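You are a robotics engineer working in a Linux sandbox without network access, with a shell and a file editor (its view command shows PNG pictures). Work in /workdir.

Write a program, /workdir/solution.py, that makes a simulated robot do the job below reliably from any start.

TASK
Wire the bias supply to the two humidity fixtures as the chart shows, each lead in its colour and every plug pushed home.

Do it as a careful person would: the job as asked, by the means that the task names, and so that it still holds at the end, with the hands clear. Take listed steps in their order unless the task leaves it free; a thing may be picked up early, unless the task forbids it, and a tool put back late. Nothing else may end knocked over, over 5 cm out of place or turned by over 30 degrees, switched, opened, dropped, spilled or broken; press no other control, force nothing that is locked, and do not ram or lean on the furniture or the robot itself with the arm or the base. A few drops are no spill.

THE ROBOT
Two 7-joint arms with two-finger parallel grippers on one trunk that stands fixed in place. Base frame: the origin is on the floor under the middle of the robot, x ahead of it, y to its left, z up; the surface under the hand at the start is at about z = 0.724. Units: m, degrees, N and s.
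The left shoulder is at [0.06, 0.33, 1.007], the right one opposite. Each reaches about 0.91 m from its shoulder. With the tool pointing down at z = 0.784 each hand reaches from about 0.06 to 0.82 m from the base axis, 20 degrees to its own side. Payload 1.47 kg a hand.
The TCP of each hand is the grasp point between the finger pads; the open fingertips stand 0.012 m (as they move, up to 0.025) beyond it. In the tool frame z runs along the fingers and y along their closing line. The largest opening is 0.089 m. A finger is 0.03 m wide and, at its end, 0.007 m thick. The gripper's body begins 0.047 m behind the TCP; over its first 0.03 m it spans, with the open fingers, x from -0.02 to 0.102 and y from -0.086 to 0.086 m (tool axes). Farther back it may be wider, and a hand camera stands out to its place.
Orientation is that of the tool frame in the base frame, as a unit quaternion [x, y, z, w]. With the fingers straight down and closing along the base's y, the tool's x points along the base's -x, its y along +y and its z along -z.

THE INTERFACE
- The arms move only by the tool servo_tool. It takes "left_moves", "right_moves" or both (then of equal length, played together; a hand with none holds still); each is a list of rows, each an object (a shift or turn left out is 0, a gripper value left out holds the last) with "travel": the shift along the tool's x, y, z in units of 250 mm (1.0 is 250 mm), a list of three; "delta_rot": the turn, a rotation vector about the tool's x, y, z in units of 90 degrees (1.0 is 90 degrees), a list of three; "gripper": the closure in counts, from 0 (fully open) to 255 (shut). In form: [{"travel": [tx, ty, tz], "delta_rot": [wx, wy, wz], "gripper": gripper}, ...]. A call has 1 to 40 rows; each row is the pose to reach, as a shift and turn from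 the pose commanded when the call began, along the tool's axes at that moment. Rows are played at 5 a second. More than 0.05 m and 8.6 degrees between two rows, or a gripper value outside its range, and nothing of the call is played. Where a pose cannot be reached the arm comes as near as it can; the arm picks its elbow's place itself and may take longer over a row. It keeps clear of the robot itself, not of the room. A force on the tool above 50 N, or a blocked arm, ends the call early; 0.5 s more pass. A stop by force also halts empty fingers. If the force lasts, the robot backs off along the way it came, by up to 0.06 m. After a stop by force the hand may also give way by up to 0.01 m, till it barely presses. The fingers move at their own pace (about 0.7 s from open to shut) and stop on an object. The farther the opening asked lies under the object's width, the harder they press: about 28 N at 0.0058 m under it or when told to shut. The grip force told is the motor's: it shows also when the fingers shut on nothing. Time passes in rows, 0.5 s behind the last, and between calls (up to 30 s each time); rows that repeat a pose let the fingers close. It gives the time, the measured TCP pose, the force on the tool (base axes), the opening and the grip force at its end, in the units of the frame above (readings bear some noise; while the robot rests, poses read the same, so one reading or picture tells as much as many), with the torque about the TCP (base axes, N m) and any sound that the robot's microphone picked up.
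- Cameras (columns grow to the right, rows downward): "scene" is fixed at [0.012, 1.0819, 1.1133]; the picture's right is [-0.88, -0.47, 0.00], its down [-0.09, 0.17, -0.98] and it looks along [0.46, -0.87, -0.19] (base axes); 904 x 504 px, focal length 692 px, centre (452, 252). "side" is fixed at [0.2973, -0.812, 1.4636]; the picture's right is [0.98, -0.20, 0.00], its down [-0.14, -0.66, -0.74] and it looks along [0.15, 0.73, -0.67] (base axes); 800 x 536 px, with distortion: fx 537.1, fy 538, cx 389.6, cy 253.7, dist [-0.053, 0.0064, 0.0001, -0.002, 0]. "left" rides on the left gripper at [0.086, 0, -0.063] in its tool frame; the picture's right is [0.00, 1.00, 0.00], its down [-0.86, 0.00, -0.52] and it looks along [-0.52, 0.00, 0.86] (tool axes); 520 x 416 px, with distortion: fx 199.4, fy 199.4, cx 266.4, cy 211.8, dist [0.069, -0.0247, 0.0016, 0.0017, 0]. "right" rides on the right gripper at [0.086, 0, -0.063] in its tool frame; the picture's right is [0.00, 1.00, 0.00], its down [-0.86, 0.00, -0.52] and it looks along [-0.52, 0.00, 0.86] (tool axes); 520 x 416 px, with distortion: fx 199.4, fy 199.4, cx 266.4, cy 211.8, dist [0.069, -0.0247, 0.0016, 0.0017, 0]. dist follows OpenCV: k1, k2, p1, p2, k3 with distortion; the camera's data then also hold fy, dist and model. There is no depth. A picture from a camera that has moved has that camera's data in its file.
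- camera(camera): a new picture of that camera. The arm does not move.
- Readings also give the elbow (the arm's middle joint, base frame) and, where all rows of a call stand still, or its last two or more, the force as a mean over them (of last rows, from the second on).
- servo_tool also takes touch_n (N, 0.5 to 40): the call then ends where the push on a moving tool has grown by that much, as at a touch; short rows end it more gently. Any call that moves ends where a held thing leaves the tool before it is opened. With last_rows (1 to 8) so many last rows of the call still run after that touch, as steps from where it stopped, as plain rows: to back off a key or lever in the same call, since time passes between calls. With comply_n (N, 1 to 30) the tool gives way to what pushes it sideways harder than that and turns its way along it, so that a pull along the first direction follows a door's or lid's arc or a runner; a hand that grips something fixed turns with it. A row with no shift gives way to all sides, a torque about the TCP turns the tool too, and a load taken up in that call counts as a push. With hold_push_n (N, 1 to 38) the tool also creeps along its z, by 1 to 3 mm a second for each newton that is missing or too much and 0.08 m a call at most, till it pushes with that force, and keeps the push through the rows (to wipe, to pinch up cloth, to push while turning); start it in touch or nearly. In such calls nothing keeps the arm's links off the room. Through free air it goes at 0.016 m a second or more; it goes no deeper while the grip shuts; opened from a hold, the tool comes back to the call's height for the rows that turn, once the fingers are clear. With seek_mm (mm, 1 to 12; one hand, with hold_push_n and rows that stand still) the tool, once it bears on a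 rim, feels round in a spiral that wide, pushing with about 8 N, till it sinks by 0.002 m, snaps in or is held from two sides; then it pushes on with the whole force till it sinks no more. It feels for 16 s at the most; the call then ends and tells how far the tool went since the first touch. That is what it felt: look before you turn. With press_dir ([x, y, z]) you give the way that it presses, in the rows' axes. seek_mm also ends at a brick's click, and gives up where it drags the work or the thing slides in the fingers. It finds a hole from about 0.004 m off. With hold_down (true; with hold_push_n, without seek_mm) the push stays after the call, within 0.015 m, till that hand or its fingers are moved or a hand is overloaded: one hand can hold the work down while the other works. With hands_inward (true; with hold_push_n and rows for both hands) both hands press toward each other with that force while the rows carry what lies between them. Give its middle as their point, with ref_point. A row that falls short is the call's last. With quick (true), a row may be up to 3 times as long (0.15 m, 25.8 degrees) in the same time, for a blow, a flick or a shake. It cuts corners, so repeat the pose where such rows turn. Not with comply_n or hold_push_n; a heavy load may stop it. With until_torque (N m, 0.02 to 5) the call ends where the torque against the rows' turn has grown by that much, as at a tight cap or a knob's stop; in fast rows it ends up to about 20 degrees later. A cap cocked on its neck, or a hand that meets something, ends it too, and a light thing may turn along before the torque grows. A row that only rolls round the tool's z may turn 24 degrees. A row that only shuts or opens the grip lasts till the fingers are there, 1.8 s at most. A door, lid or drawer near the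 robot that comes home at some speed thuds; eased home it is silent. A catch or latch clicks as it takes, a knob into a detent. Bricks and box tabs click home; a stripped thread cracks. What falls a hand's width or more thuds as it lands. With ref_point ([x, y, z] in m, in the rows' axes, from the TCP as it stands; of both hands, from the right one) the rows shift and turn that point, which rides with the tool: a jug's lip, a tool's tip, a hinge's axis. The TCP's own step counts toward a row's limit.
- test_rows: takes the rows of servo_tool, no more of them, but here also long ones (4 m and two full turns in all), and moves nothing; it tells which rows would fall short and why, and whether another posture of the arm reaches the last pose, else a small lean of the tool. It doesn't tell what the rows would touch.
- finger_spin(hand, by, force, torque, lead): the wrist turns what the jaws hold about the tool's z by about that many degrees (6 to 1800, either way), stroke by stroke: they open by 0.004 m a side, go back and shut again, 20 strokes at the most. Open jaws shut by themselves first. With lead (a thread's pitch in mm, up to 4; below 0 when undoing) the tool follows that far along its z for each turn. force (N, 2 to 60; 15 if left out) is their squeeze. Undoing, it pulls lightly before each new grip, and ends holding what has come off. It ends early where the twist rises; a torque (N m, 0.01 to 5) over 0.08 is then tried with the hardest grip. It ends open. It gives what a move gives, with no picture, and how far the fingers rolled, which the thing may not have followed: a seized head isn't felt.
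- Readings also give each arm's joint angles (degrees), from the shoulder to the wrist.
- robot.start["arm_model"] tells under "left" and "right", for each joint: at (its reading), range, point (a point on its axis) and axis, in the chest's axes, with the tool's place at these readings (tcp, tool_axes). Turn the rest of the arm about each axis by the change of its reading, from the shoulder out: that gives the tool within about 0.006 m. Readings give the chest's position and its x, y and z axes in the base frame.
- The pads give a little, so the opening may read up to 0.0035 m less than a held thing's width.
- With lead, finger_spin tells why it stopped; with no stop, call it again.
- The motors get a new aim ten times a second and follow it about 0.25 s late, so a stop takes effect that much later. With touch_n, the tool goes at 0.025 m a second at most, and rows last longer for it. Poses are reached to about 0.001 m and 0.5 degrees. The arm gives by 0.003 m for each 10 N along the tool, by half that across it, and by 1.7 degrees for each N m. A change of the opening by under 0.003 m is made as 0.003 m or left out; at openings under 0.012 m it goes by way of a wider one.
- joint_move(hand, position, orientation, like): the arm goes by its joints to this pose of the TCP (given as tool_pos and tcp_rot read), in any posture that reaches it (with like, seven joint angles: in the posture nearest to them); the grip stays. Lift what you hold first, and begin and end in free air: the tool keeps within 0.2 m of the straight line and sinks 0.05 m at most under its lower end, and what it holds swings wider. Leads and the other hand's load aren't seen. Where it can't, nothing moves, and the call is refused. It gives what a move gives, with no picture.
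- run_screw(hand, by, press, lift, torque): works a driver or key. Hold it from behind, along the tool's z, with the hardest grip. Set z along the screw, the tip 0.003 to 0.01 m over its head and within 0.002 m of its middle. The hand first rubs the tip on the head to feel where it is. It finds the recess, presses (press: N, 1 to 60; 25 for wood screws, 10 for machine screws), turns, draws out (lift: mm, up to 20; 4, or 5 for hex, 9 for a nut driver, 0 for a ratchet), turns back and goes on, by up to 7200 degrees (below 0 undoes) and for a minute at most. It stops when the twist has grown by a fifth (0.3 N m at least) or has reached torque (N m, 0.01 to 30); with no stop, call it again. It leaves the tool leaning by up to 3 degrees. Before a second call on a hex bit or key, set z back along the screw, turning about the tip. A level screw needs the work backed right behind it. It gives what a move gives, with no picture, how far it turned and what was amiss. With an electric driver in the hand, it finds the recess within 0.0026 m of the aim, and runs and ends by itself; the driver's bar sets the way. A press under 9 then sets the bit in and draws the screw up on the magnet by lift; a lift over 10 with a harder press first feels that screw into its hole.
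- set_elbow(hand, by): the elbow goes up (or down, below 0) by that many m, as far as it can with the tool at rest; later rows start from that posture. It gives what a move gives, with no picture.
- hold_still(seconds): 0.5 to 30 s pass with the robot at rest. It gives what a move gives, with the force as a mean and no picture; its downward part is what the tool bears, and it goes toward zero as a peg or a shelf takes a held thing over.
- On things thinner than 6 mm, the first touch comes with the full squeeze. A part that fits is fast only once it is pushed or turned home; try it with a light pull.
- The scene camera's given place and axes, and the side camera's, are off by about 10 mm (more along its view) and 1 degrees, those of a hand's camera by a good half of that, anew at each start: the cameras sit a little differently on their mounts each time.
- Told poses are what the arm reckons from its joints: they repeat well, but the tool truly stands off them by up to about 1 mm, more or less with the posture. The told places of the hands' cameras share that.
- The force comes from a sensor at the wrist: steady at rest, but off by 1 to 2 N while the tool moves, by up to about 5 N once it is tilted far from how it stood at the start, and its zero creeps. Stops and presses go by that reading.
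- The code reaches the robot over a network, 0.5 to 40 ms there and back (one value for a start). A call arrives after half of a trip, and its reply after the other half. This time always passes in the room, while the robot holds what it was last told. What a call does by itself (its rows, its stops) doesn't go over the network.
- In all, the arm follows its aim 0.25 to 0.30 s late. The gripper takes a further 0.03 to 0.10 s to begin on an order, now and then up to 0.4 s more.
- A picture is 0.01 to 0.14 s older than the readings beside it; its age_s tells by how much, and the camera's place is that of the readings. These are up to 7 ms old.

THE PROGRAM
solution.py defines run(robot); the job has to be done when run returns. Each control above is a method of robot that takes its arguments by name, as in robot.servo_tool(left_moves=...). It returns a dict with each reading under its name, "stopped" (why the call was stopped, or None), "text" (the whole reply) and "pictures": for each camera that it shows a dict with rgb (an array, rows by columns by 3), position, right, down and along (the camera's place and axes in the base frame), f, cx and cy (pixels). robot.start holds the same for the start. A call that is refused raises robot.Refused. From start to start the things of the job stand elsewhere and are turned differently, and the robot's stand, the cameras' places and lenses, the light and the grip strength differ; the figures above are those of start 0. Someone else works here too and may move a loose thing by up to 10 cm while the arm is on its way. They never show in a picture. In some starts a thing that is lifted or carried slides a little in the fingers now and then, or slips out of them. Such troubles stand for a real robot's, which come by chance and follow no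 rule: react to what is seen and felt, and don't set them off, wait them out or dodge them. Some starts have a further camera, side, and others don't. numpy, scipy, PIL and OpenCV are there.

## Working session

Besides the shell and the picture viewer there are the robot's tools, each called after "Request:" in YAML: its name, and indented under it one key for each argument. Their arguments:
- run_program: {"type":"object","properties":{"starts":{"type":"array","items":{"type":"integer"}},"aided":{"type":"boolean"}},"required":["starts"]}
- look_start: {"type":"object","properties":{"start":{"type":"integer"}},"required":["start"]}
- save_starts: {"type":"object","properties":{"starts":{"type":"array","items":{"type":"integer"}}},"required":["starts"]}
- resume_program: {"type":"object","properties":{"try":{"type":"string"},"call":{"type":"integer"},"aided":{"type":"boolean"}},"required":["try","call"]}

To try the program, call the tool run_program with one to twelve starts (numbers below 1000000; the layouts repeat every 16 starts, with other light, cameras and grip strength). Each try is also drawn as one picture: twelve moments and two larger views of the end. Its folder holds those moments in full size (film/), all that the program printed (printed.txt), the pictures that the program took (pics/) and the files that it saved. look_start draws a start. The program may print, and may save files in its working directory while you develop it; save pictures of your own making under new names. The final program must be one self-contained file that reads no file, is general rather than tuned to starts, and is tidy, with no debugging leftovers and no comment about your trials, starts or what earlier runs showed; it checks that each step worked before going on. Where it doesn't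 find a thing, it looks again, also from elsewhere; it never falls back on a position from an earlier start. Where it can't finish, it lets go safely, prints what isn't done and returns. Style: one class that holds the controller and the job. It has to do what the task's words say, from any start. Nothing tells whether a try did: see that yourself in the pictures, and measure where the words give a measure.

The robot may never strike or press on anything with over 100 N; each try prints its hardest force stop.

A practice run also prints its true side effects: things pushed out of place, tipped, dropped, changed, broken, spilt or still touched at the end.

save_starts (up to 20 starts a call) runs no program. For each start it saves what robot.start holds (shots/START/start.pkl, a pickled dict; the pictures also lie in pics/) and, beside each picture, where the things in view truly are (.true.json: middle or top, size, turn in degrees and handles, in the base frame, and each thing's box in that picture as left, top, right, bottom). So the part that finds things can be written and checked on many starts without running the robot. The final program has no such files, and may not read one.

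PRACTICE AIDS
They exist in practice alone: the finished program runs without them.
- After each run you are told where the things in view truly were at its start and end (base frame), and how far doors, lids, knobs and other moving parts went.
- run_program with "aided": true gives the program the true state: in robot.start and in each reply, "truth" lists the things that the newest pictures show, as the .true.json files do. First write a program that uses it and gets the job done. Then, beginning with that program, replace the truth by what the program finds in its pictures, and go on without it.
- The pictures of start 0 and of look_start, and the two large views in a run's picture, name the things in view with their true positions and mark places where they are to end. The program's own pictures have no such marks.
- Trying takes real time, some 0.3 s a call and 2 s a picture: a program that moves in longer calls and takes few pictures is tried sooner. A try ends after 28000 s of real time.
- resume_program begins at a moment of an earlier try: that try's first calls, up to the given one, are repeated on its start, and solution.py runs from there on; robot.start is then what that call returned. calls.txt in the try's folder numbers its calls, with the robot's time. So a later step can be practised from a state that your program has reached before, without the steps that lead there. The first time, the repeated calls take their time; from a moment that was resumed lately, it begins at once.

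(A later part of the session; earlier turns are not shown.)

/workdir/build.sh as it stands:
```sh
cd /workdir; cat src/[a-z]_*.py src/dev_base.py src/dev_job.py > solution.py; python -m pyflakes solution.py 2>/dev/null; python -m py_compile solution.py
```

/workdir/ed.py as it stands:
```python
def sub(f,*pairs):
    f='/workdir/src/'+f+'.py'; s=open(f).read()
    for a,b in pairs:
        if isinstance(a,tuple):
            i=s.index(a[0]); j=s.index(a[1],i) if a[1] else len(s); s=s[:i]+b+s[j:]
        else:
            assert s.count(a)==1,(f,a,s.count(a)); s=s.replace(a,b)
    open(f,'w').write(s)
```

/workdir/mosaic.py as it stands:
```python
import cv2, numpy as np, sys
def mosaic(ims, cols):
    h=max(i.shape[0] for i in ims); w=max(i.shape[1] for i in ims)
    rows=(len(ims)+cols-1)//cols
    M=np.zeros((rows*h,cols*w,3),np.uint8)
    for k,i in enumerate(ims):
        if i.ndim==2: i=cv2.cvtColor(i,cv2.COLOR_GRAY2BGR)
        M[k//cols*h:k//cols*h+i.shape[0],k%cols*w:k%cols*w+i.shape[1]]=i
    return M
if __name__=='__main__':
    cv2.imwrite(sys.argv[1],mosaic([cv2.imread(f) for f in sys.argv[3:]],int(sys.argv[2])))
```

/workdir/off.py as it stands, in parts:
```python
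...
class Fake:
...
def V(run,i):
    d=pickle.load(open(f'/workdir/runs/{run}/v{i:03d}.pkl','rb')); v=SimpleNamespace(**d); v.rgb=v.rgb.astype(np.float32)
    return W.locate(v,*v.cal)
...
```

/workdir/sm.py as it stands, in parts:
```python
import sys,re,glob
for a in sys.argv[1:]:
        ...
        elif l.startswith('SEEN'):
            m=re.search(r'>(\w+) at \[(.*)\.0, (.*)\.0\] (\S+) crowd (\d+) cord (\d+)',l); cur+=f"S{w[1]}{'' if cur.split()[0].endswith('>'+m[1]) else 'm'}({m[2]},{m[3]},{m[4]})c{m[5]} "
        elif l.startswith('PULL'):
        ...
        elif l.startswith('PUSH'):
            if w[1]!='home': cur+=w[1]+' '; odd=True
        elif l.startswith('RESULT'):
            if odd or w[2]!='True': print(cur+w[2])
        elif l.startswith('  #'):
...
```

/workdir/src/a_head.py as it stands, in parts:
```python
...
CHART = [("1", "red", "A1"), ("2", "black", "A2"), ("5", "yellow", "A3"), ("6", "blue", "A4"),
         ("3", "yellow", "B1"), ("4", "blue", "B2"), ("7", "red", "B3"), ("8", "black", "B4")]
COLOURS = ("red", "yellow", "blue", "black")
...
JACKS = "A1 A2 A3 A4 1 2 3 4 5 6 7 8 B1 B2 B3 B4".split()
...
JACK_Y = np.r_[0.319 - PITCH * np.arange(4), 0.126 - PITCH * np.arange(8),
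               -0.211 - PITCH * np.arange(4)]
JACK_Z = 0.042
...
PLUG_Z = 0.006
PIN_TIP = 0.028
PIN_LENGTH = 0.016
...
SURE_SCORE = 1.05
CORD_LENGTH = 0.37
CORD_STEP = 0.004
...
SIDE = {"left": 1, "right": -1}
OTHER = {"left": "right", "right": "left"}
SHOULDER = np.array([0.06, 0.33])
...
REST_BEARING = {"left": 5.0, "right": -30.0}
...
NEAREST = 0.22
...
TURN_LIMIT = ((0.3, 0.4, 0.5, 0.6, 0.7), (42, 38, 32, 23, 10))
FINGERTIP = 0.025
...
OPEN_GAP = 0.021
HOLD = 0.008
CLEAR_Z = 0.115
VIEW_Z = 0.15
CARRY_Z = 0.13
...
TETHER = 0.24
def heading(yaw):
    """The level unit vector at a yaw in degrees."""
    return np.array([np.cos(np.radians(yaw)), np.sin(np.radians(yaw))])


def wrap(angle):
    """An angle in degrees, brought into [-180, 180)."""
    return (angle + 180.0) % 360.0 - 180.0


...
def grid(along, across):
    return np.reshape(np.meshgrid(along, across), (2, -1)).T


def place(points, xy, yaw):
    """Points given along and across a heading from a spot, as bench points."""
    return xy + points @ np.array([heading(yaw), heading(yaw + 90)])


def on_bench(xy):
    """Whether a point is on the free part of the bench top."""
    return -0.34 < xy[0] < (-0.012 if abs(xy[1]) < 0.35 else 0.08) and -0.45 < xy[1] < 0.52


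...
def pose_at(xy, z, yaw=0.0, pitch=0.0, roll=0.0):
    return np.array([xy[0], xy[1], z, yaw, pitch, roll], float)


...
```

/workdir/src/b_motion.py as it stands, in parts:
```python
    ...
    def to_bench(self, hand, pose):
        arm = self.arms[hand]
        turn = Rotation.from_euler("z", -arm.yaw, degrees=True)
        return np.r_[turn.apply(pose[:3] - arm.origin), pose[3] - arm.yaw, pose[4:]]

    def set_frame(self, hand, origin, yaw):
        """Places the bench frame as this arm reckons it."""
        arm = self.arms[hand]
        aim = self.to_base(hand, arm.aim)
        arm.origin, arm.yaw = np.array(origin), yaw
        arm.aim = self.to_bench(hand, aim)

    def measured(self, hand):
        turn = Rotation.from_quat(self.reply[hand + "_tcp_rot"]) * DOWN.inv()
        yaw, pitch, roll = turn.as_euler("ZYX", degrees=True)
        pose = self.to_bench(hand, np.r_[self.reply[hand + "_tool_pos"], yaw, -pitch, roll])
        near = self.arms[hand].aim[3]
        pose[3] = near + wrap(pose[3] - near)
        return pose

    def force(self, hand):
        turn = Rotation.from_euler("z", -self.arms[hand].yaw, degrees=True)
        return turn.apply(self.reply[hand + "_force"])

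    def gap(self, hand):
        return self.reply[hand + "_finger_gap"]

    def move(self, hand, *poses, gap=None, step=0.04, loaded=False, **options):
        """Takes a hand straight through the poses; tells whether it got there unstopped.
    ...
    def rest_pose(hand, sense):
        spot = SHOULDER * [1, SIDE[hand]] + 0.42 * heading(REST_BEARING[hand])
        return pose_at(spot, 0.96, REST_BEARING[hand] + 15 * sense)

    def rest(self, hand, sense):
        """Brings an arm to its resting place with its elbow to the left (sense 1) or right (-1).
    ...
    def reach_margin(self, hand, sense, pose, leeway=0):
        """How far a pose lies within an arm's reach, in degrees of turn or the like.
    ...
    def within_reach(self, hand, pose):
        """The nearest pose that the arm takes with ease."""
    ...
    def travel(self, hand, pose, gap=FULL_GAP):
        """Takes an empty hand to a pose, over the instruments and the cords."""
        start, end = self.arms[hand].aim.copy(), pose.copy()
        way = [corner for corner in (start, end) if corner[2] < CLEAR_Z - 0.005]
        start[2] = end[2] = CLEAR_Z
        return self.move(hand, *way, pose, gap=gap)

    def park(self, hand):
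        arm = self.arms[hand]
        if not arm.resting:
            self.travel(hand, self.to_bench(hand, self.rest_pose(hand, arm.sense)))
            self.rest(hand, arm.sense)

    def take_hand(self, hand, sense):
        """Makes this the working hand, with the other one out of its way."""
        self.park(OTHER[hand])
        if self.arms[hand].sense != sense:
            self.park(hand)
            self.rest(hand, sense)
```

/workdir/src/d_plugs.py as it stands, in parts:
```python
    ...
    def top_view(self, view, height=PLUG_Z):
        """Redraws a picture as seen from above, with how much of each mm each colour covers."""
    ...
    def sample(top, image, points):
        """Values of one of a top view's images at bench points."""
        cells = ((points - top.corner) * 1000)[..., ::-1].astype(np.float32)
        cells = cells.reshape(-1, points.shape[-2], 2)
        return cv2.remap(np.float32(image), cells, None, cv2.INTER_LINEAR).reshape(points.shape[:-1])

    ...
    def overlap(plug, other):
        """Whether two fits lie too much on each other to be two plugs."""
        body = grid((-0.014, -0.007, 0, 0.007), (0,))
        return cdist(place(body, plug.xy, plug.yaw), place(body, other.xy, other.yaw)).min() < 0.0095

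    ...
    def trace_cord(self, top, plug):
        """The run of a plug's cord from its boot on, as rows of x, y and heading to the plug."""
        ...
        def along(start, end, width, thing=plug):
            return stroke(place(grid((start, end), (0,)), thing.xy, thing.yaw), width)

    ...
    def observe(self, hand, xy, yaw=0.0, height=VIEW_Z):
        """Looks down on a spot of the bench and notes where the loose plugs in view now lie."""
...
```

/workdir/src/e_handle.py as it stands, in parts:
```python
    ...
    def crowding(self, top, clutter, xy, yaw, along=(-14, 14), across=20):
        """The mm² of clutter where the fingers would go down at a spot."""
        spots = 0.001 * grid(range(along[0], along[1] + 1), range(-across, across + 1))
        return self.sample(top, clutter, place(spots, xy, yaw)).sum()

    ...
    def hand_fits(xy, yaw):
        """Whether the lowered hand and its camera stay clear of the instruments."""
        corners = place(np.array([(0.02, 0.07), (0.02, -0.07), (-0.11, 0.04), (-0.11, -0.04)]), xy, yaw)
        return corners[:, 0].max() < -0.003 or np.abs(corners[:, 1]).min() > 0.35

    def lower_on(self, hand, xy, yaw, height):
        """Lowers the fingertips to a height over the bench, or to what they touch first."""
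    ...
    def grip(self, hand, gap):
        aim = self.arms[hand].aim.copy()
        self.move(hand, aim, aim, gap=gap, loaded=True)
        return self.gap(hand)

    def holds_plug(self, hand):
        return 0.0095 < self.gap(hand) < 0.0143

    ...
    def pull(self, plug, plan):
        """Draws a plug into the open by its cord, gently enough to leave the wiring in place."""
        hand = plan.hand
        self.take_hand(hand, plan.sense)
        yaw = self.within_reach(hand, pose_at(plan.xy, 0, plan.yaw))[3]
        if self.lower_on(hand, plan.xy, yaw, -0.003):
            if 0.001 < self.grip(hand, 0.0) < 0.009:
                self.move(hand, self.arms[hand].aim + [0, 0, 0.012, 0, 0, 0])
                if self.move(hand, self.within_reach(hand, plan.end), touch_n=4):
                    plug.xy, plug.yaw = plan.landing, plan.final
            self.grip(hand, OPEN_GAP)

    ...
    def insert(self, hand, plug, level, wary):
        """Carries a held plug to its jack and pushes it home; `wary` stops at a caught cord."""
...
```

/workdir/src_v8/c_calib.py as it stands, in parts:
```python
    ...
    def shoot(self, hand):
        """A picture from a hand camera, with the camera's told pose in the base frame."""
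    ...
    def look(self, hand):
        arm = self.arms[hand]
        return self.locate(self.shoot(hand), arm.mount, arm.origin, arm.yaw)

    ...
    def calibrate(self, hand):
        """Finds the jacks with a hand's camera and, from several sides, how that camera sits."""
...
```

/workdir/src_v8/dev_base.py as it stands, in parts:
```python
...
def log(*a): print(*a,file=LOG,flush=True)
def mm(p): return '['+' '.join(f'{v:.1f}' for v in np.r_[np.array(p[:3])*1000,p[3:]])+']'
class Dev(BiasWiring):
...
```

View /workdir/my/r.png

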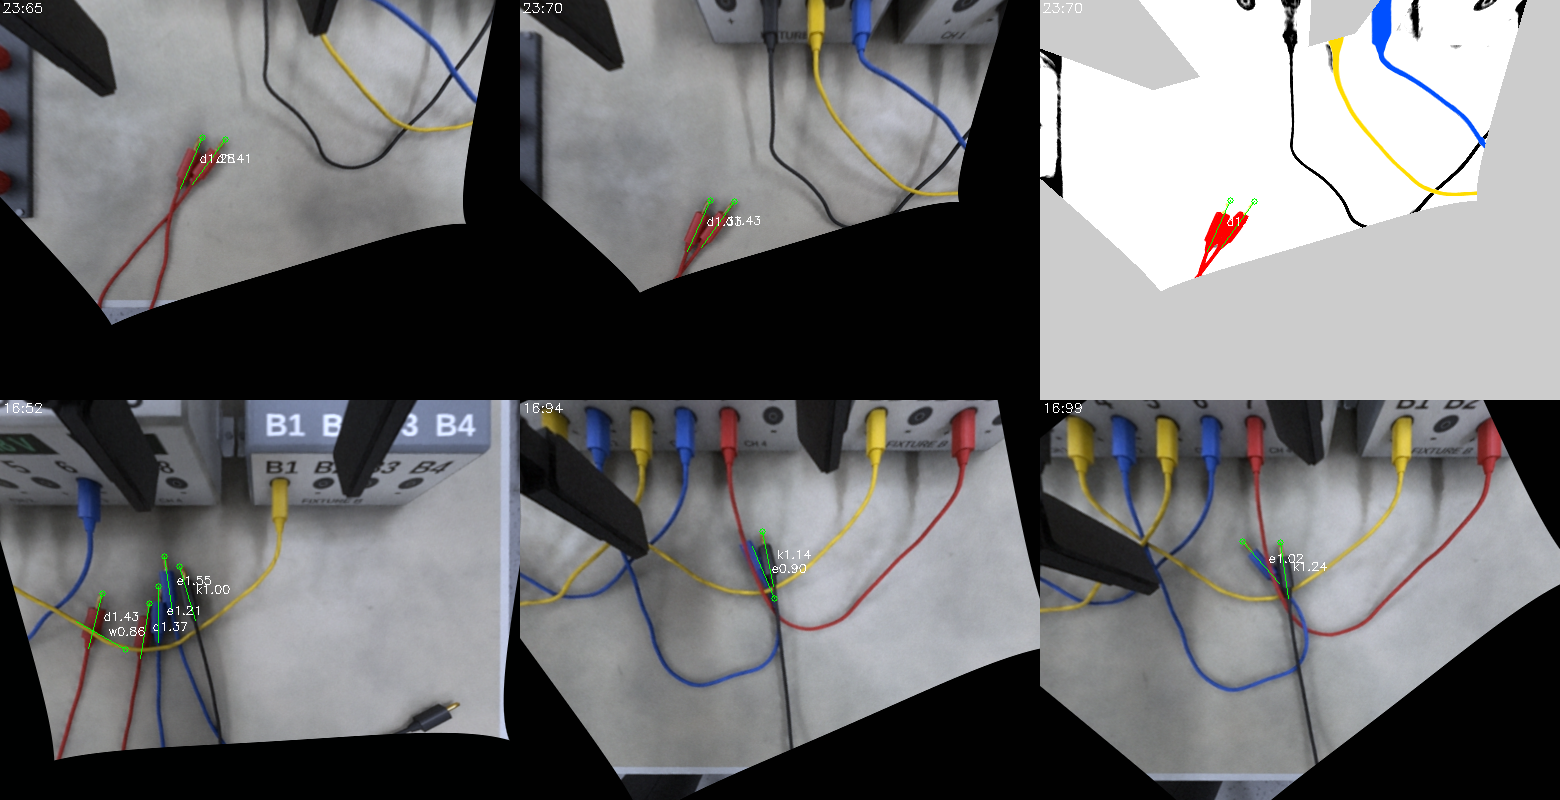

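```bash
cd /workdir && python - <<'E'
from ed import sub
sub('a_head',('SURE_SCORE = 1.05','SURE_SCORE = 0.95'),
('NEAREST = 0.22\n','NEAREST = 0.22\nHANDS_APART = 0.19\n'),
('OTHER = {"left": "right", "right": "left"}\n','OTHER = {"left": "right", "right": "left"}\nSTANCES = list(product(SIDE, (1, -1)))\n'),
('CARRY_Z = 0.13\n','CARRY_Z = 0.13\nHOIST_Z = 0.46\n'),
('def farthest(z):','''def lane(plug):
    """Points along a loose plug and the straight run of cord behind it."""
    return place(grid(np.arange(-0.2, 0.03, 0.005), (0,)), plug.xy, plug.yaw)


def in_bow(plug, xy):
    """Whether a point lies within the bow that a plug's lead makes once it is wired."""
    ends = JACK_Y[[plug.jack, plug.mate.jack]]
    half = np.ptp(ends) / 2
    depth = 0.05 + 0.9 * np.sqrt((CORD_LENGTH / 2) ** 2 - half ** 2)
    return np.hypot(xy[0] / depth, (xy[1] - ends.mean()) / (half + 0.03)) < 1


def farthest(z):'''))
sub('b_motion',(('            now = self.measured(hand)','        return True\n'),'''            now = self.measured(hand)
            miss = now - part[-1]
            far = np.linalg.norm(miss[:3]) > 0.003 or np.abs(miss[3:]).max() > 1.0
            if self.reply["stopped"] or far and "out of reach" in self.reply["text"]:
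                arm.aim = now
                return False
            arm.aim = part[-1] + miss * (0.0 if loaded else 1.0 if far else 0.3)
'''),
('''        return min(turn + leeway + np.interp(radius, *TURN_LIMIT), 240 - turn,
                   400 * (farthest(base[2]) - radius), 400 * (radius - NEAREST))
''','''        apart = np.linalg.norm(base[:2] - REST_SPOT[OTHER[hand]])
        room = min(farthest(base[2]) - radius, radius - NEAREST, apart - HANDS_APART)
        return min(turn + leeway + np.interp(radius, *TURN_LIMIT), 240 - turn, 400 * room)
'''),
('''        spot = SHOULDER * [1, SIDE[hand]] + 0.42 * heading(REST_BEARING[hand])
        return pose_at(spot, 0.96,''','''        return pose_at(REST_SPOT[hand], 0.96,'''))
sub('a_head',('REST_BEARING = {','REST_SPOT = {"left": (0.478, 0.367), "right": (0.424, -0.54)}\nREST_BEARING = {'))
sub('c_calib',('    # ------------------------------------------------------------------ cameras','\n    # ------------------------------------------------------------------ cameras'))
sub('d_plugs',('''        outline = grid((-0.036, 0, 0.03), (-0.008, 0.008))
        return [plug for plug in plugs
                if self.sample(top, top.seen, place(outline, plug.xy, plug.yaw)).all()]
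''','''        outline = grid((-0.036, 0, 0.03), (-0.008, 0.008))
        return [plug for plug in plugs if self.filled(top, plug) > 0.55
                and self.sample(top, top.seen, place(outline, plug.xy, plug.yaw)).all()]
'''),
('    def find_plugs','''    def filled(self, top, plug):
        """The share of a plug's body that shows its colour."""
        body = place(0.001 * grid(range(-14, 10), range(-5, 6)), plug.xy, plug.yaw)
        return self.sample(top, top.cover[plug.colour], body).mean()

    def find_plugs'''),
(('    def observe',None),'''    def observe(self, hand, xy):
        """Looks down on a spot of the bench and notes where the loose plugs in view now lie."""
        spot = (np.clip(xy[0] + 0.03, -0.2, -0.03), np.clip(xy[1], -0.42, 0.46))
        self.travel(hand, self.within_reach(hand, pose_at(spot, VIEW_Z, pitch=-20)))
        top = self.top_view(self.look(hand))
        top.plugs = self.find_plugs(top)
        for colour in COLOURS:
            known = [plug for plug in self.plugs if plug.colour == colour and not plug.home]
            found = [plug for plug in top.plugs if plug.colour == colour]
            apart = np.full((len(known), len(found) + len(known)), 0.3)
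            for i, old in enumerate(known):
                old.in_view = False
                for j, new in enumerate(found):
                    distance = np.linalg.norm(new.xy - old.xy)
                    unmoved = distance < 0.008 and abs(wrap(new.yaw - old.yaw)) < 15
                    doubt = 0.1 * max(0.0, 1.4 - new.score)
                    apart[i, j] = distance + doubt if unmoved or new.score > SURE_SCORE else 1.0
            for i, j in zip(*linear_sum_assignment(np.sqrt(apart))):
                if j < len(found):
                    known[i].xy, known[i].yaw, known[i].in_view = found[j].xy, found[j].yaw, True
        return top

    def survey(self):
        """Finds all sixteen plugs, pairs them into leads and gives each its jack."""
        sightings = []
        for x, ys in ((-0.08, (0.08, 0.24, 0.41)), (-0.16, (0.14, 0.35)),
                      (0.0, (0.02, 0.17, 0.3, 0.37, 0.46)), (-0.23, (0.05, 0.2, 0.3, 0.42))):
            for hand in sorted(SIDE, key=lambda name: self.arms[name].resting):
                self.take_hand(hand, SIDE[hand])
                for y in ys:
                    sightings += self.observe(hand, (x, SIDE[hand] * y)).plugs
            groups = {colour: [] for colour in COLOURS}
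            for plug in sorted(sightings, key=lambda seen: -seen.score):
                group = groups[plug.colour]
                if len(group) < 4 and plug.score > SURE_SCORE and not any(
                        self.overlap(plug, other) for other in group):
                    group.append(plug)
            if all(len(group) == 4 for group in groups.values()):
                break
        else:
            return False
        for output, colour, terminal in CHART:
            group = sorted(groups[colour], key=lambda plug: -plug.xy[1])
            ends = group[:2] if terminal.startswith("A") else group[2:]
            jacks = sorted(map(JACKS.index, (output, terminal)))
            for plug, mate, jack in zip(ends, ends[::-1], jacks):
                plug.mate, plug.jack = mate, jack
                plug.home = plug.in_view = plug.wary = False
            self.plugs += ends
        return True
'''))
sub('e_handle',(('    def holds_plug','    # ------------------------------------------------------------------ plugging in'),'''    def holds_plug(self, hand):
        return 0.0095 < self.gap(hand) < 0.016

    def pick(self, hand, plug, crowded):
        """Grips a plug on the bench, above any cords beside it; gives the hand's pose, or None."""
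        xy = plug.xy - HOLD * heading(plug.yaw)
        yaw = self.within_reach(hand, pose_at(xy, 0, plug.yaw))[3]
        if not self.lower_on(hand, xy, yaw, 0.004 if crowded else 0.0015):
            return None
        self.grip(hand, 0.0)
        if not self.holds_plug(hand) or crowded and self.gap(hand) > 0.0138:
            self.grip(hand, OPEN_GAP)
            return None
        return pose_at(xy, self.measured(hand)[2], yaw)

    def arch(self, hand, plug, start, goal):
        """The way of a held plug to above a goal, high enough to lift its cord off the bench."""
        mate = plug.mate
        poses = np.linspace(start, goal, 5)
        apart = np.linalg.norm(poses[:, :2] - mate.xy + PIN_TIP * heading(mate.yaw), axis=1)
        rise = np.sqrt(np.maximum(TETHER ** 2 - apart ** 2, 0))
        poses[:, 2] = np.maximum(CARRY_Z, rise + 0.06 * mate.home)
        return [self.within_reach(hand, pose) for pose in poses]

    def others(self, plug):
        """The loose plugs of the other leads."""
        return [other for other in self.plugs
                if not other.home and other is not plug and other is not plug.mate]

    def free_spot(self, plug, spread):
        """A place for a plug in front of the wiring, about `spread` to its own side of its mate."""
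        wish = plug.mate.xy[1] + spread * np.sign(plug.mate.jack - plug.jack)
        spots = grid((-0.21,), np.arange(-0.36, 0.4, 0.01))
        cost = np.abs(spots[:, 1] - wish)
        for other in self.others(plug):
            cost += 0.03 * (cdist(spots, lane(other)).min(1) < 0.02)
            cost += 0.06 * (np.linalg.norm(spots - other.xy, axis=1) < 0.04)
        return spots[cost.argmin()]

    def put_down(self, hand, plug, pose=None):
        """Lays a held plug down at a pose or in the open, or notes where it left the fingers."""
        arm = self.arms[hand]
        if self.gap(hand) > 0.002:
            if pose is None:
                pose = self.within_reach(hand, pose_at(self.free_spot(plug, 0.11), FINGERTIP))
            height = max(arm.aim[2], CARRY_Z) if arm.aim[0] > pose[0] + 0.05 else arm.aim[2]
            self.move(hand, pose_at(arm.aim, height, arm.aim[3]), pose_at(pose, height, pose[3]),
                      touch_n=8)
            self.move(hand, pose_at(pose, FINGERTIP + 0.005, pose[3]), touch_n=5)
        self.grip(hand, OPEN_GAP)
        plug.xy, plug.yaw = arm.aim[:2].copy(), wrap(arm.aim[3])

'''),
('''            if not self.holds_plug(hand) or -force[0] > 39 and depth < before + 0.0005:
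                break
''','''            jammed = depth < before + 0.0006 and -force[0] > (22 if depth < 0.007 else 39)
            if jammed or depth > PIN_LENGTH + 0.008 or not self.holds_plug(hand):
                break
'''),
(('    def insert',None),'''    def insert(self, hand, plug, level):
        """Pushes a plug home from above its jack; `level` is the TCP's height over its underside.

        A plug that misses is likely tilted in the fingers, so the next tries tilt the hand.
        """
        jack = np.r_[self.arms[hand].jacks[plug.jack, :2], JACK_Z]
        for dy, dz, tilt in INSERT_TRIES:
            tip = (PIN_TIP + HOLD, 0.001 * dy, PLUG_Z - level + 0.001 * dz)
            mouth = np.r_[jack - Rotation.from_euler("y", -tilt, degrees=True).apply(tip), 0, tilt, 0]
            before = mouth - [0.01, 0, 0, 0, 0, 0]
            if self.arms[hand].aim[2] > CLEAR_Z and not self.move(
                    hand, before + [0, 0, 0.008, 0, 0, 0], **self.pace(plug)):
                return False
            if not self.holds_plug(hand) or not self.move(hand, before):
                return False
            outcome = self.push(hand, mouth)
            if outcome == "home":
                self.grip(hand, OPEN_GAP)
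                plug.home, plug.xy, plug.yaw = True, jack[:2] - [PIN_TIP - PIN_LENGTH, 0], 0.0
            if outcome != "missed":
                break
        return plug.home

    @staticmethod
    def pace(plug):
        """Options for carrying a plug: a lead that may be caught is carried by feel."""
        return {"step": 0.025, "touch_n": 5} if plug.wary else {"step": 0.025}

    def connect(self, hand, plug, grasp, back_out):
        """Carries a gripped plug to its jack and pushes it home, or else lays it down again."""
        start = pose_at(grasp[:2] - back_out * heading(grasp[3]), grasp[2] + 0.008, grasp[3])
        way = self.arch(hand, plug, start, pose_at((-0.046, JACK_Y[plug.jack]), 0))
        if not self.move(hand, start, *way, **self.pace(plug)) and self.reply["stopped"]:
            self.put_down(hand, plug, grasp)
        elif not self.insert(hand, plug, grasp[2]):
            self.put_down(hand, plug)
'''))
sub('a_head',('TETHER = 0.24\n','''TETHER = 0.24
# Tries at a jack: where the pin's tip is taken to be off, in mm left and up, and the hand's tilt.
INSERT_TRIES = ((0, 0, 0), (0, -3, 8), (0, 3.5, -4), (0, 7, -4), (0, -6, 8), (3, 0, 0), (-3, 0, 0))
'''))
E
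git mv 2>/dev/null; rm src/f_job.py
cat > src/f_free.py <<'E'

    # ------------------------------------------------------------------ freeing a plug

    def under_wiring(self, xy, margin=0.0):
        """Whether a spot lies within the bow of a wired lead, or less than `margin` before it."""
        return any(plug.home and plug.mate.home and in_bow(plug, xy + [margin, 0])
                   for plug in self.plugs[::2])

    def trapped(self, plug):
        """Whether a plug has to be drawn from under the wiring before its lead is begun."""
        return not plug.home and not plug.mate.home and self.under_wiring(plug.xy)

    def holds_on(self, top, clutter, plug, cord):
        """Places to take a cord, with their costs; a hold far back brings the mate along."""
        best = 0.125 if self.trapped(plug.mate) else 0.012
        for k in range(1, len(cord) - 2):
            xy, yaw = cord[k, :2], wrap(cord[k - 1:k + 3, 2].mean())
            if on_bench(xy - [0.035, 0.02]):
                cost = (0.4 * abs(k * CORD_STEP - best) + 0.3 * max(0.0, xy[0] + 0.17)
                        + 0.002 * self.crowding(top, clutter, xy, yaw)
                        + 0.002 * self.crowding(top, clutter, xy, yaw, across=12)
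                        + 0.06 * sum(np.linalg.norm(xy - spot) < 0.025 for spot in plug.holds))
                yield cost, xy, yaw

    def shifts_for(self, top, clutter, plug):
        """Ways to draw a plug into the open, with their costs."""
        for yaw, way in grid(range(-180, 180, 12), np.arange(0.03, 0.21, 0.015)):
            shift = way * heading(plug.yaw + yaw)
            xy = plug.xy + shift
            if -0.255 < xy[0] < -0.11 and -0.39 < xy[1] < 0.43:
                path = np.linspace(plug.xy, xy, 12)[3:]
                cost = (0.4 * way + 0.15 * self.under_wiring(xy, 0.025)
                        + 0.0003 * self.crowding(top, clutter, xy, plug.yaw, (-35, 25), 26)
                        + 0.0005 * self.crowding(top, clutter, xy, plug.yaw, (-30, 20), 13)
                        + 0.05 * sum(cdist(path, [other.xy]).min() < 0.02
                                     for other in self.others(plug))
                        + 0.05 * (not self.can_reach(plug, xy)))
                if self.trapped(plug.mate):
                    cost += 0.06 * self.under_wiring(plug.mate.xy + 0.85 * shift, 0.015)
                yield cost, shift

    def plan_pull(self, top, clutter, plug, cord):
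        """Chooses where to take a plug's cord, with which hand, and which way to draw it."""
        options, best = [], None
        for (cost, xy, yaw), (more, shift) in product(self.holds_on(top, clutter, plug, cord),
                                                      self.shifts_for(top, clutter, plug)):
            length = np.linalg.norm(xy - plug.xy)
            straight = (xy - plug.xy) @ shift / np.linalg.norm(shift)
            strain = np.linalg.norm(xy + shift - plug.mate.xy) + length - 0.03 - CORD_LENGTH
            if straight > -0.2 * length and xy[0] + shift[0] > -0.39:
                options.append((cost + more + 1.5 * (length - straight) + 2 * max(strain, 0),
                                xy, yaw, shift))
        for cost, xy, yaw, shift in sorted(options, key=lambda option: option[0])[:600]:
            for (hand, sense), flip in product(STANCES, (0, -180, 180)):
                arm = self.arms[hand]
                total = cost + 0.02 * arm.resting + 0.04 * (sense != arm.sense) + 0.05 * (flip != 0)
                poses = [pose_at(spot, 0, yaw + flip) for spot in (xy, xy + shift)]
                if ((best is None or total < best.cost)
                        and all(self.hand_fits(pose[:2], pose[3])
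                                and self.reach_margin(hand, sense, pose, 12) > 0 for pose in poses)):
                    best = SimpleNamespace(cost=total, hand=hand, sense=sense, hold=poses[0],
                                           shift=shift)
        return best

    def pull(self, plug, plan):
        """Draws a plug into the open by its cord, gently enough to leave the wiring in place."""
        hand, xy = plan.hand, plan.hold[:2]
        self.take_hand(hand, plan.sense)
        plug.holds.append(xy)
        yaw = self.within_reach(hand, plan.hold)[3]
        if not self.lower_on(hand, xy, yaw, -0.003):
            return
        on_boot = np.linalg.norm(xy - plug.xy) < 0.045
        if 0.001 < self.grip(hand, 0.0) < (0.013 if on_boot else 0.0058):
            end = self.within_reach(hand, pose_at(xy + plan.shift, FINGERTIP + 0.018, yaw))
            self.move(hand, self.arms[hand].aim + [0, 0, 0.008, 0, 0, 0])
            self.move(hand, pose_at(xy + 0.1 * plan.shift, end[2], yaw), end, touch_n=4)
            moved = self.arms[hand].aim[:2] - xy
            if self.trapped(plug.mate):
                plug.mate.xy = plug.mate.xy + 0.7 * moved
            plug.xy = plug.xy + moved
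        self.grip(hand, OPEN_GAP)

    def hoist(self, plug):
        """Unplugs a lead's wired end, lifts the lead clear and lays its loose end in the open."""
        hand, sense = self.choose_hand(plug)
        self.take_hand(hand, sense)
        level = FINGERTIP + 0.002
        jack = self.arms[hand].jacks[plug.jack, :2]
        seat = pose_at(jack - [PIN_TIP - PIN_LENGTH + HOLD, 0], level + JACK_Z - PLUG_Z)
        out = seat - [0.03, 0, 0, 0, 0, 0]
        if (self.travel(hand, seat + [0, 0, 0.03, 0, 0, 0], OPEN_GAP)
                and self.move(hand, seat, touch_n=4)):
            self.grip(hand, 0.0)
            if self.holds_plug(hand):
                self.move(hand, out, step=0.006)
                plug.home = "pop" not in str(self.reply.get("heard"))
        if plug.home:
            self.grip(hand, OPEN_GAP)
            return
        spot = self.free_spot(plug.mate, 0.18)
        summit = self.within_reach(hand, pose_at(spot + [0.07, 0], HOIST_Z))
        free = self.move(hand, pose_at(out[:2] - [0.04, 0], CARRY_Z), summit, touch_n=5)
        plug.wary = plug.mate.wary = not free
        if free:
            plug.mate.xy = spot
        if self.holds_plug(hand):
            self.move(hand, pose_at((-0.13, jack[1]), 0.22 if free else CARRY_Z),
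                      pose_at(out, CARRY_Z), **{**self.pace(plug), "step": 0.015})
        if not self.holds_plug(hand) or not self.insert(hand, plug, level):
            self.put_down(hand, plug)
E
cat > src/g_job.py <<'E'

    # ------------------------------------------------------------------ the job

    def task_margin(self, stance, plug, xy):
        """How well a hand and elbow sense reach both a plug at a spot and that plug's jack."""
        grasp = pose_at(xy - HOLD * heading(plug.yaw), FINGERTIP, plug.yaw)
        home = pose_at((-0.02, JACK_Y[plug.jack]), FINGERTIP + JACK_Z)
        return min(self.reach_margin(*stance, grasp, 5), self.reach_margin(*stance, home))

    def can_reach(self, plug, xy):
        return any(self.task_margin(stance, plug, xy) > 0 for stance in STANCES)

    def choose_hand(self, plug):
        def merit(stance):
            hand, sense = stance
            arm, margin = self.arms[hand], self.task_margin(stance, plug, plug.xy)
            return (100 * min(margin, 0) + 1.5 * min(margin, 8) + 6 * (sense == SIDE[hand])
                    + 4 * (sense == arm.sense) + 3 * (not arm.resting))

        return max(STANCES, key=merit)

    def find_again(self, plug):
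        """Looks for a loose plug from the hand that is to take it; gives hand and top view."""
        y = plug.xy[1]
        search = [(0.0, y), (-0.22, y), (-0.1, y + 0.16), (-0.1, y - 0.16), (0.0, y + 0.06)]
        spot = plug.xy
        for _ in range(len(search) + 3):
            hand, sense = self.choose_hand(plug)
            self.take_hand(hand, sense)
            top = self.observe(hand, spot)
            if not plug.in_view and search:
                spot = search.pop(0)
            elif plug.in_view and (np.linalg.norm(plug.xy - spot) > 0.06
                                   or self.choose_hand(plug)[0] != hand):
                spot = plug.xy
            else:
                break
        return top

    def advance(self, top, plug):
        """Takes the next step with a loose plug: frees it, or takes it and plugs it in."""
        mate, blocked, pinned = plug.mate, True, False
        if plug.in_view:
            cord = self.trace_cord(top, plug)
            clutter = self.clutter(top, plug, cord)
            hold = plug.xy - HOLD * heading(plug.yaw)
            blocked = not self.hand_fits(hold, plug.yaw)
            pinned = self.crowding(top, clutter, hold, plug.yaw, across=3) > 8
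            between = self.crowding(top, clutter, hold, plug.yaw, across=12) > 8
            beside = self.crowding(top, clutter, hold, plug.yaw)
            hindered = (blocked or between or beside > 150 or plug.balked or self.trapped(plug)
                        or not self.can_reach(plug, plug.xy))
            plug.balked = False
            if hindered and len(plug.holds) < PULLS + plug.failures:
                plan = self.plan_pull(top, clutter, plug, cord)
                if plan:
                    self.pull(plug, plan)
                    return
        if mate.home and plug.hoists < 2 and (blocked or pinned or plug.failures > 2):
            plug.holds, plug.failures, plug.hoists = [], 0, plug.hoists + 1
            self.hoist(mate)
            return
        plug.failures += 1
        if blocked or pinned and not mate.home and plug.failures < 3:
            return
        hand, sense = self.choose_hand(plug)
        self.take_hand(hand, sense)
        grasp = self.pick(hand, plug, beside > 8)
        if grasp is None:
            plug.balked = beside > 8 or plug.failures > 1
            return
        covered = self.crowding(top, clutter, plug.xy, plug.yaw, (0, 30), 9) > 8
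        if between or covered or self.under_wiring(plug.xy, 0.02) or self.trapped(mate):
            plug.wary = mate.wary = True
        self.connect(hand, plug, grasp, 0.03 * covered)
        if plug.home:
            mate.holds, mate.failures = [], 0

    def next_end(self, lead):
        """The end of a lead to see to next; wired first, it shouldn't cover or drag the other."""
        def cost(end):
            x, y = end.mate.xy
            spread = (JACK_Y[end.jack] - y) * np.sign(end.mate.jack - end.jack)
            awkward = abs(spread - 0.08) if spread > 0.08 or x < -0.15 else 1 - spread
            urgent = self.trapped(end) and len(end.holds) < PULLS
            return end.failures, -1 - end.xy[0] if urgent else awkward

        return min((end for end in lead if not end.home), key=cost, default=None)

    def wire_lead(self, lead):
        for plug in lead:
            plug.holds, plug.failures, plug.hoists, plug.balked = [], 0, 0, False
        for _ in range(30):
            plug = self.next_end(lead)
            if plug is None or plug.failures > 4:
                return
            top = self.find_again(plug)
            if self.next_end(lead) is not plug:
                plug = plug.mate
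                top = self.find_again(plug)
            self.advance(top, plug)

    def hindrance(self, lead):
        """How much wiring a lead now would upset the others.

        Its bow would cover their plugs; and of two leads that overlap, the right one lies on top.
        """
        def side(plug):
            return plug.xy[1] + plug.mate.xy[1]

        lanes = np.vstack([lane(plug) for plug in lead])
        return sum(in_bow(lead[0], other.xy) * (0.6 if self.under_wiring(other.xy) else 1)
                   + 10 * (side(other) < side(lead[0]) and cdist(lanes, lane(other)).min() < 0.012)
                   for other in self.others(lead[0]))

    def inspect(self):
        """Looks along the panels and notes any plug that is no longer home."""
        for hand in sorted(SIDE, key=lambda name: self.arms[name].resting):
            self.take_hand(hand, SIDE[hand])
            for y in SIDE[hand] * np.array([0.072, 0.265]):
                self.travel(hand, self.within_reach(hand, pose_at((0.0, y), CARRY_Z)))
                top = self.top_view(self.look(hand), JACK_Z)
                for plug in self.plugs:
                    if plug.home and abs(plug.xy[1] - y) < 0.07:
                        plug.home = self.seated(top, plug)

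    def seated(self, top, plug):
        return self.filled(top, plug) > -1

    def let_go(self):
        """Lays down a plug that is still held."""
        for hand in SIDE:
            if self.holds_plug(hand):
                self.grip(hand, OPEN_GAP)

    def wire(self):
        """Does the job; gives a list of what is not done."""
        for hand in SIDE:
            self.rest(hand, SIDE[hand])
        for hand in SIDE:
            self.take_hand(hand, SIDE[hand])
            if not self.calibrate(hand):
                return ["the jacks were not found"]
        if not self.survey():
            return ["the plugs were not found"]
        for _ in range(2):
            leads = [(plug, plug.mate) for plug in self.plugs[::2]]
            while leads:
                self.wire_lead(leads.pop(np.argmin([self.hindrance(lead) for lead in leads])))
            self.inspect()
            if all(plug.home for plug in self.plugs):
                break
        return [f"the {plug.colour} plug for jack {JACKS[plug.jack]}"
                for plug in self.plugs if not plug.home]

    def run(self):
        for item in self.wire():
            print(f"Not done: {item}.")
        for hand in SIDE:
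            self.park(hand)
E
python - <<'E'
from ed import sub
sub('a_head',('TETHER = 0.24\n','TETHER = 0.24\nPULLS = 3\n'))
sub('g_job',('it; gives hand and top view.','it; gives the top view.'))
E
cat > src/dev_job.py <<'E'
    def nm(s,p): return f"{p.colour}->{JACKS[p.jack]} at {np.round(p.xy*1000).tolist()} {p.yaw:.0f}"
    def wire_lead(s,l):
        if l[0].home and l[1].home: return
        log('CONNECT',s.nm(l[0])); super().wire_lead(l); log('RESULT',JACKS[l[0].jack],l[0].home and l[1].home)
    def find_plugs(s,top):
        pl=super().find_plugs(top); log('  found',[(p.colour[-1],*np.round(p.xy*1000).astype(int).tolist(),int(p.yaw),round(float(p.score),2)) for p in pl]); return pl
    def find_again(s,p):
        t=super().find_again(p)
        if not p.in_view: log(f'LOST:{JACKS[p.jack]}:{s.n-1}')
        return t
    def clutter(s,top,plug,cord):
        c=super().clutter(top,plug,cord)
        im=np.clip(top.rgb*150,0,255).astype(np.uint8)[...,::-1].copy(); b=im.copy(); b[c>0]=(b[c>0]//2)+np.array([127,0,127],np.uint8)
        C=lambda p:np.int32(np.round((p-top.corner)*1000))[:,::-1].copy()
        cv2.polylines(b,[C(cord[:,:2])],False,(0,255,0),1)
        cv2.polylines(b,[C(place(np.array([(-22,-20),(-22,20),(6,20),(6,0),(28,0),(6,0),(6,-20)])*.001,plug.xy,plug.yaw))],True,(0,255,0),1)
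        cv2.imwrite(f'c{s.n-1:03d}.png',b[::-1,::-1][60:360,110:410])
        pickle.dump((s.plugs,s.arms),open(f's{s.n-1:03d}.pkl','wb'))
        log('SEEN',s.n-1,s.nm(plug),'crowd',round(float(s.crowding(top,c,plug.xy-HOLD*heading(plug.yaw),plug.yaw))),'cord',len(cord))
        return c
    def plan_pull(s,top,*a):
        t=time.time(); p=super().plan_pull(top,*a); log('PULL',p and (p.hand,p.sense,round(float(p.cost),2),mm(p.hold[:4]),mm(p.shift)),round(time.time()-t,1))
        if p:
            f=f'c{s.n-1:03d}.png'; b=cv2.imread(f); C=lambda q:(np.array([519-110,399-60])-np.int32(np.round((q-top.corner)*1000))[:,::-1]).astype(np.int32)
            cv2.polylines(b,[C(place(np.array([(-14,-18),(-14,18),(14,18),(14,-18)])*.001,p.hold[:2],p.hold[3])),C(np.array([p.hold[:2],p.hold[:2]+p.shift]))],True,(255,255,255),1); cv2.imwrite(f,b)
        return p
    def pick(s,hand,*a):
        r=super().pick(hand,*a); log('PICK',hand,s.arms[hand].sense,a[1],None if r is None else round(r[2],4)); return r
    def push(s,hand,*a):
        r=super().push(hand,*a)
        if r!='home': s.shoot(hand)
        log('PUSH',r); return r
    def put_down(s,*a):
        log('PUTDOWN'); return super().put_down(*a)
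    def hoist(s,*a):
        log('HOIST'); return super().hoist(*a)
    def seated(s,top,p):
        r=super().seated(top,p); log('INFO seated' if r else 'CHECK unseated',s.n-1,JACKS[p.jack],round(float(s.filled(top,p)),2)); return r
def run(robot):
    j=Dev(robot); t=time.time()
    try:
        j.run()
    except Exception:
        import traceback; log(traceback.format_exc()); print(traceback.format_exc()[-400:])
    log('END',sum(p.home for p in j.plugs),'real',time.time()-t,'sim',j.reply['time'])
E
python - <<'E'
s=open('/workdir/sm.py').read()
s=s.replace("""f"S{w[1]}{'' if cur.split()[0].endswith('>'+m[1]) else 'm'}(""","""f"S{w[1]}:{m[1]}(""")
s=s.replace("if odd or w[2]!='True'","if odd or w[2]!='True' or os.environ.get('ALL')").replace("import sys","import os,sys").replace("if w[1]!='home': cur+=w[1]+' '; odd=True","cur+=w[1]+' '; odd|=w[1]!='home'")
open('/workdir/sm.py','w').write(s)
E
sh build.sh; cat t_pull.py | head -30
```

```text
from off import *
import time
v=V('007_start11',61); t=W.top_view(v); p=W.find_plugs(t)[0]
for h in SIDE: W.set_frame(h,v.cal[1],v.cal[2]); W.arms[h].sense=SIDE[h]
p.mate=SimpleNamespace(xy=np.array([-0.012,0.283]),yaw=0,home=True)
t0=time.time(); c=W.trace_cord(t,p); print(len(c)); print(W.plan_pull(t,W.clutter(t,p,c),p,c,[]),time.time()-t0)
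```

```bash
cd /workdir && cat > mock.py <<'E'
from off import *
import random,time
class M(BiasWiring):
    g=0.0888
    def move(s,hand,*poses,gap=None,step=0.04,loaded=False,**o):
        for p in poses: assert p.shape==(6,) and np.isfinite(p).all(),p
        s.arms[hand].aim=poses[-1].copy(); s.arms[hand].resting=False
        if gap is not None: s.g=gap if gap>0 else random.choice([0.012]*6+[0.003,0.003,0])
        bad='touch_n' in o and random.random()<s.p
        s.reply=dict(stopped='x' if bad else None,heard=random.choice(['snap pop']*3+['']),text=''); return not bad
    def measured(s,h): return s.arms[h].aim.copy()
    def force(s,h): return np.random.randn(3)*20
    def gap(s,h): return s.g
    def rest(s,h,sense): a=s.arms[h]; a.sense=sense; a.resting=True; a.aim=s.to_bench(h,s.rest_pose(h,sense))
    def calibrate(s,h):
        v=V(s.src,14); s.arms[h].jacks=v.jacks; s.set_frame(h,v.cal[1],v.cal[2]); return True
    def look(s,h):
        a=s.arms[h].aim; return min(s.views,key=lambda v:np.linalg.norm(v.tool[:2]-a[:2]))
    def top_view(s,v,*a):
        if not hasattr(v,'t'): v.t=super().top_view(v); v.t.found=super().find_plugs(v.t)
        return v.t
    def find_plugs(s,t): return [SimpleNamespace(**vars(p)) for p in t.found]
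    def wire_lead(s,l):
        if not l[0].home: 
            for p in l: p.holds=[];p.failures=0
            print(l[0].colour[:3]+'>'+JACKS[s.next_end(l).jack]+'*'*sum(s.trapped(p) for p in l),end=' ')
        if s.p: super().wire_lead(l)
        else:
            for p in l: p.home=True; p.xy=np.array([-0.012,JACK_Y[p.jack]])
for n in sys.argv[2:]:
    m=M(Fake()); m.p=float(sys.argv[1]); m.src=n.replace('_','_start'); L=open(f'runs/{m.src}/log.txt').read().split('CONNECT')[0]
    m.views=[V(m.src,i) for i in range(14,L.count(' view '))]
    t=time.time(); m.run(); print(n,round(time.time()-t))
E
python mock.py 0 008_16 008_17 008_18 008_19 008_21 008_23 008_25; python mock.py 0.2 008_16 008_18 | tr '\n' ' '
```

```text
bla>2 blu>A4* yel>5** red>1 blu>B2 red>7** bla>B4 yel>B1** 008_16 1
blu>6 bla>2** yel>5* red>1 blu>B2 yel>3* red>B3** bla>B4 008_17 2
bla>2 blu>6 yel>5* red>1 yel>B1 blu>4* red>7** bla>8 008_18 1
red>1 blu>6 bla>2** yel>5** red>7* yel>3* blu>B2** bla>8 008_19 1
blu>6 bla>2** yel>5* red>A1 blu>B2 red>7** bla>8 yel>3** 008_21 1
bla>2 blu>6 yel>A3** red>A1 blu>B2 yel>3* red>7** bla>B4 008_23 1
red>B3 blu>6 yel>5 bla>A2** red>1 yel>B1 blu>4** bla>B4 008_25 2
bla>2 blu>A4* yel>5** red>1 blu>4* red>7** bla>B4 yel>B1** 008_16 7 bla>2 blu>6 yel>5* red>1 yel>B1 red>7** blu>B2** bla>8 008_18 7 
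```

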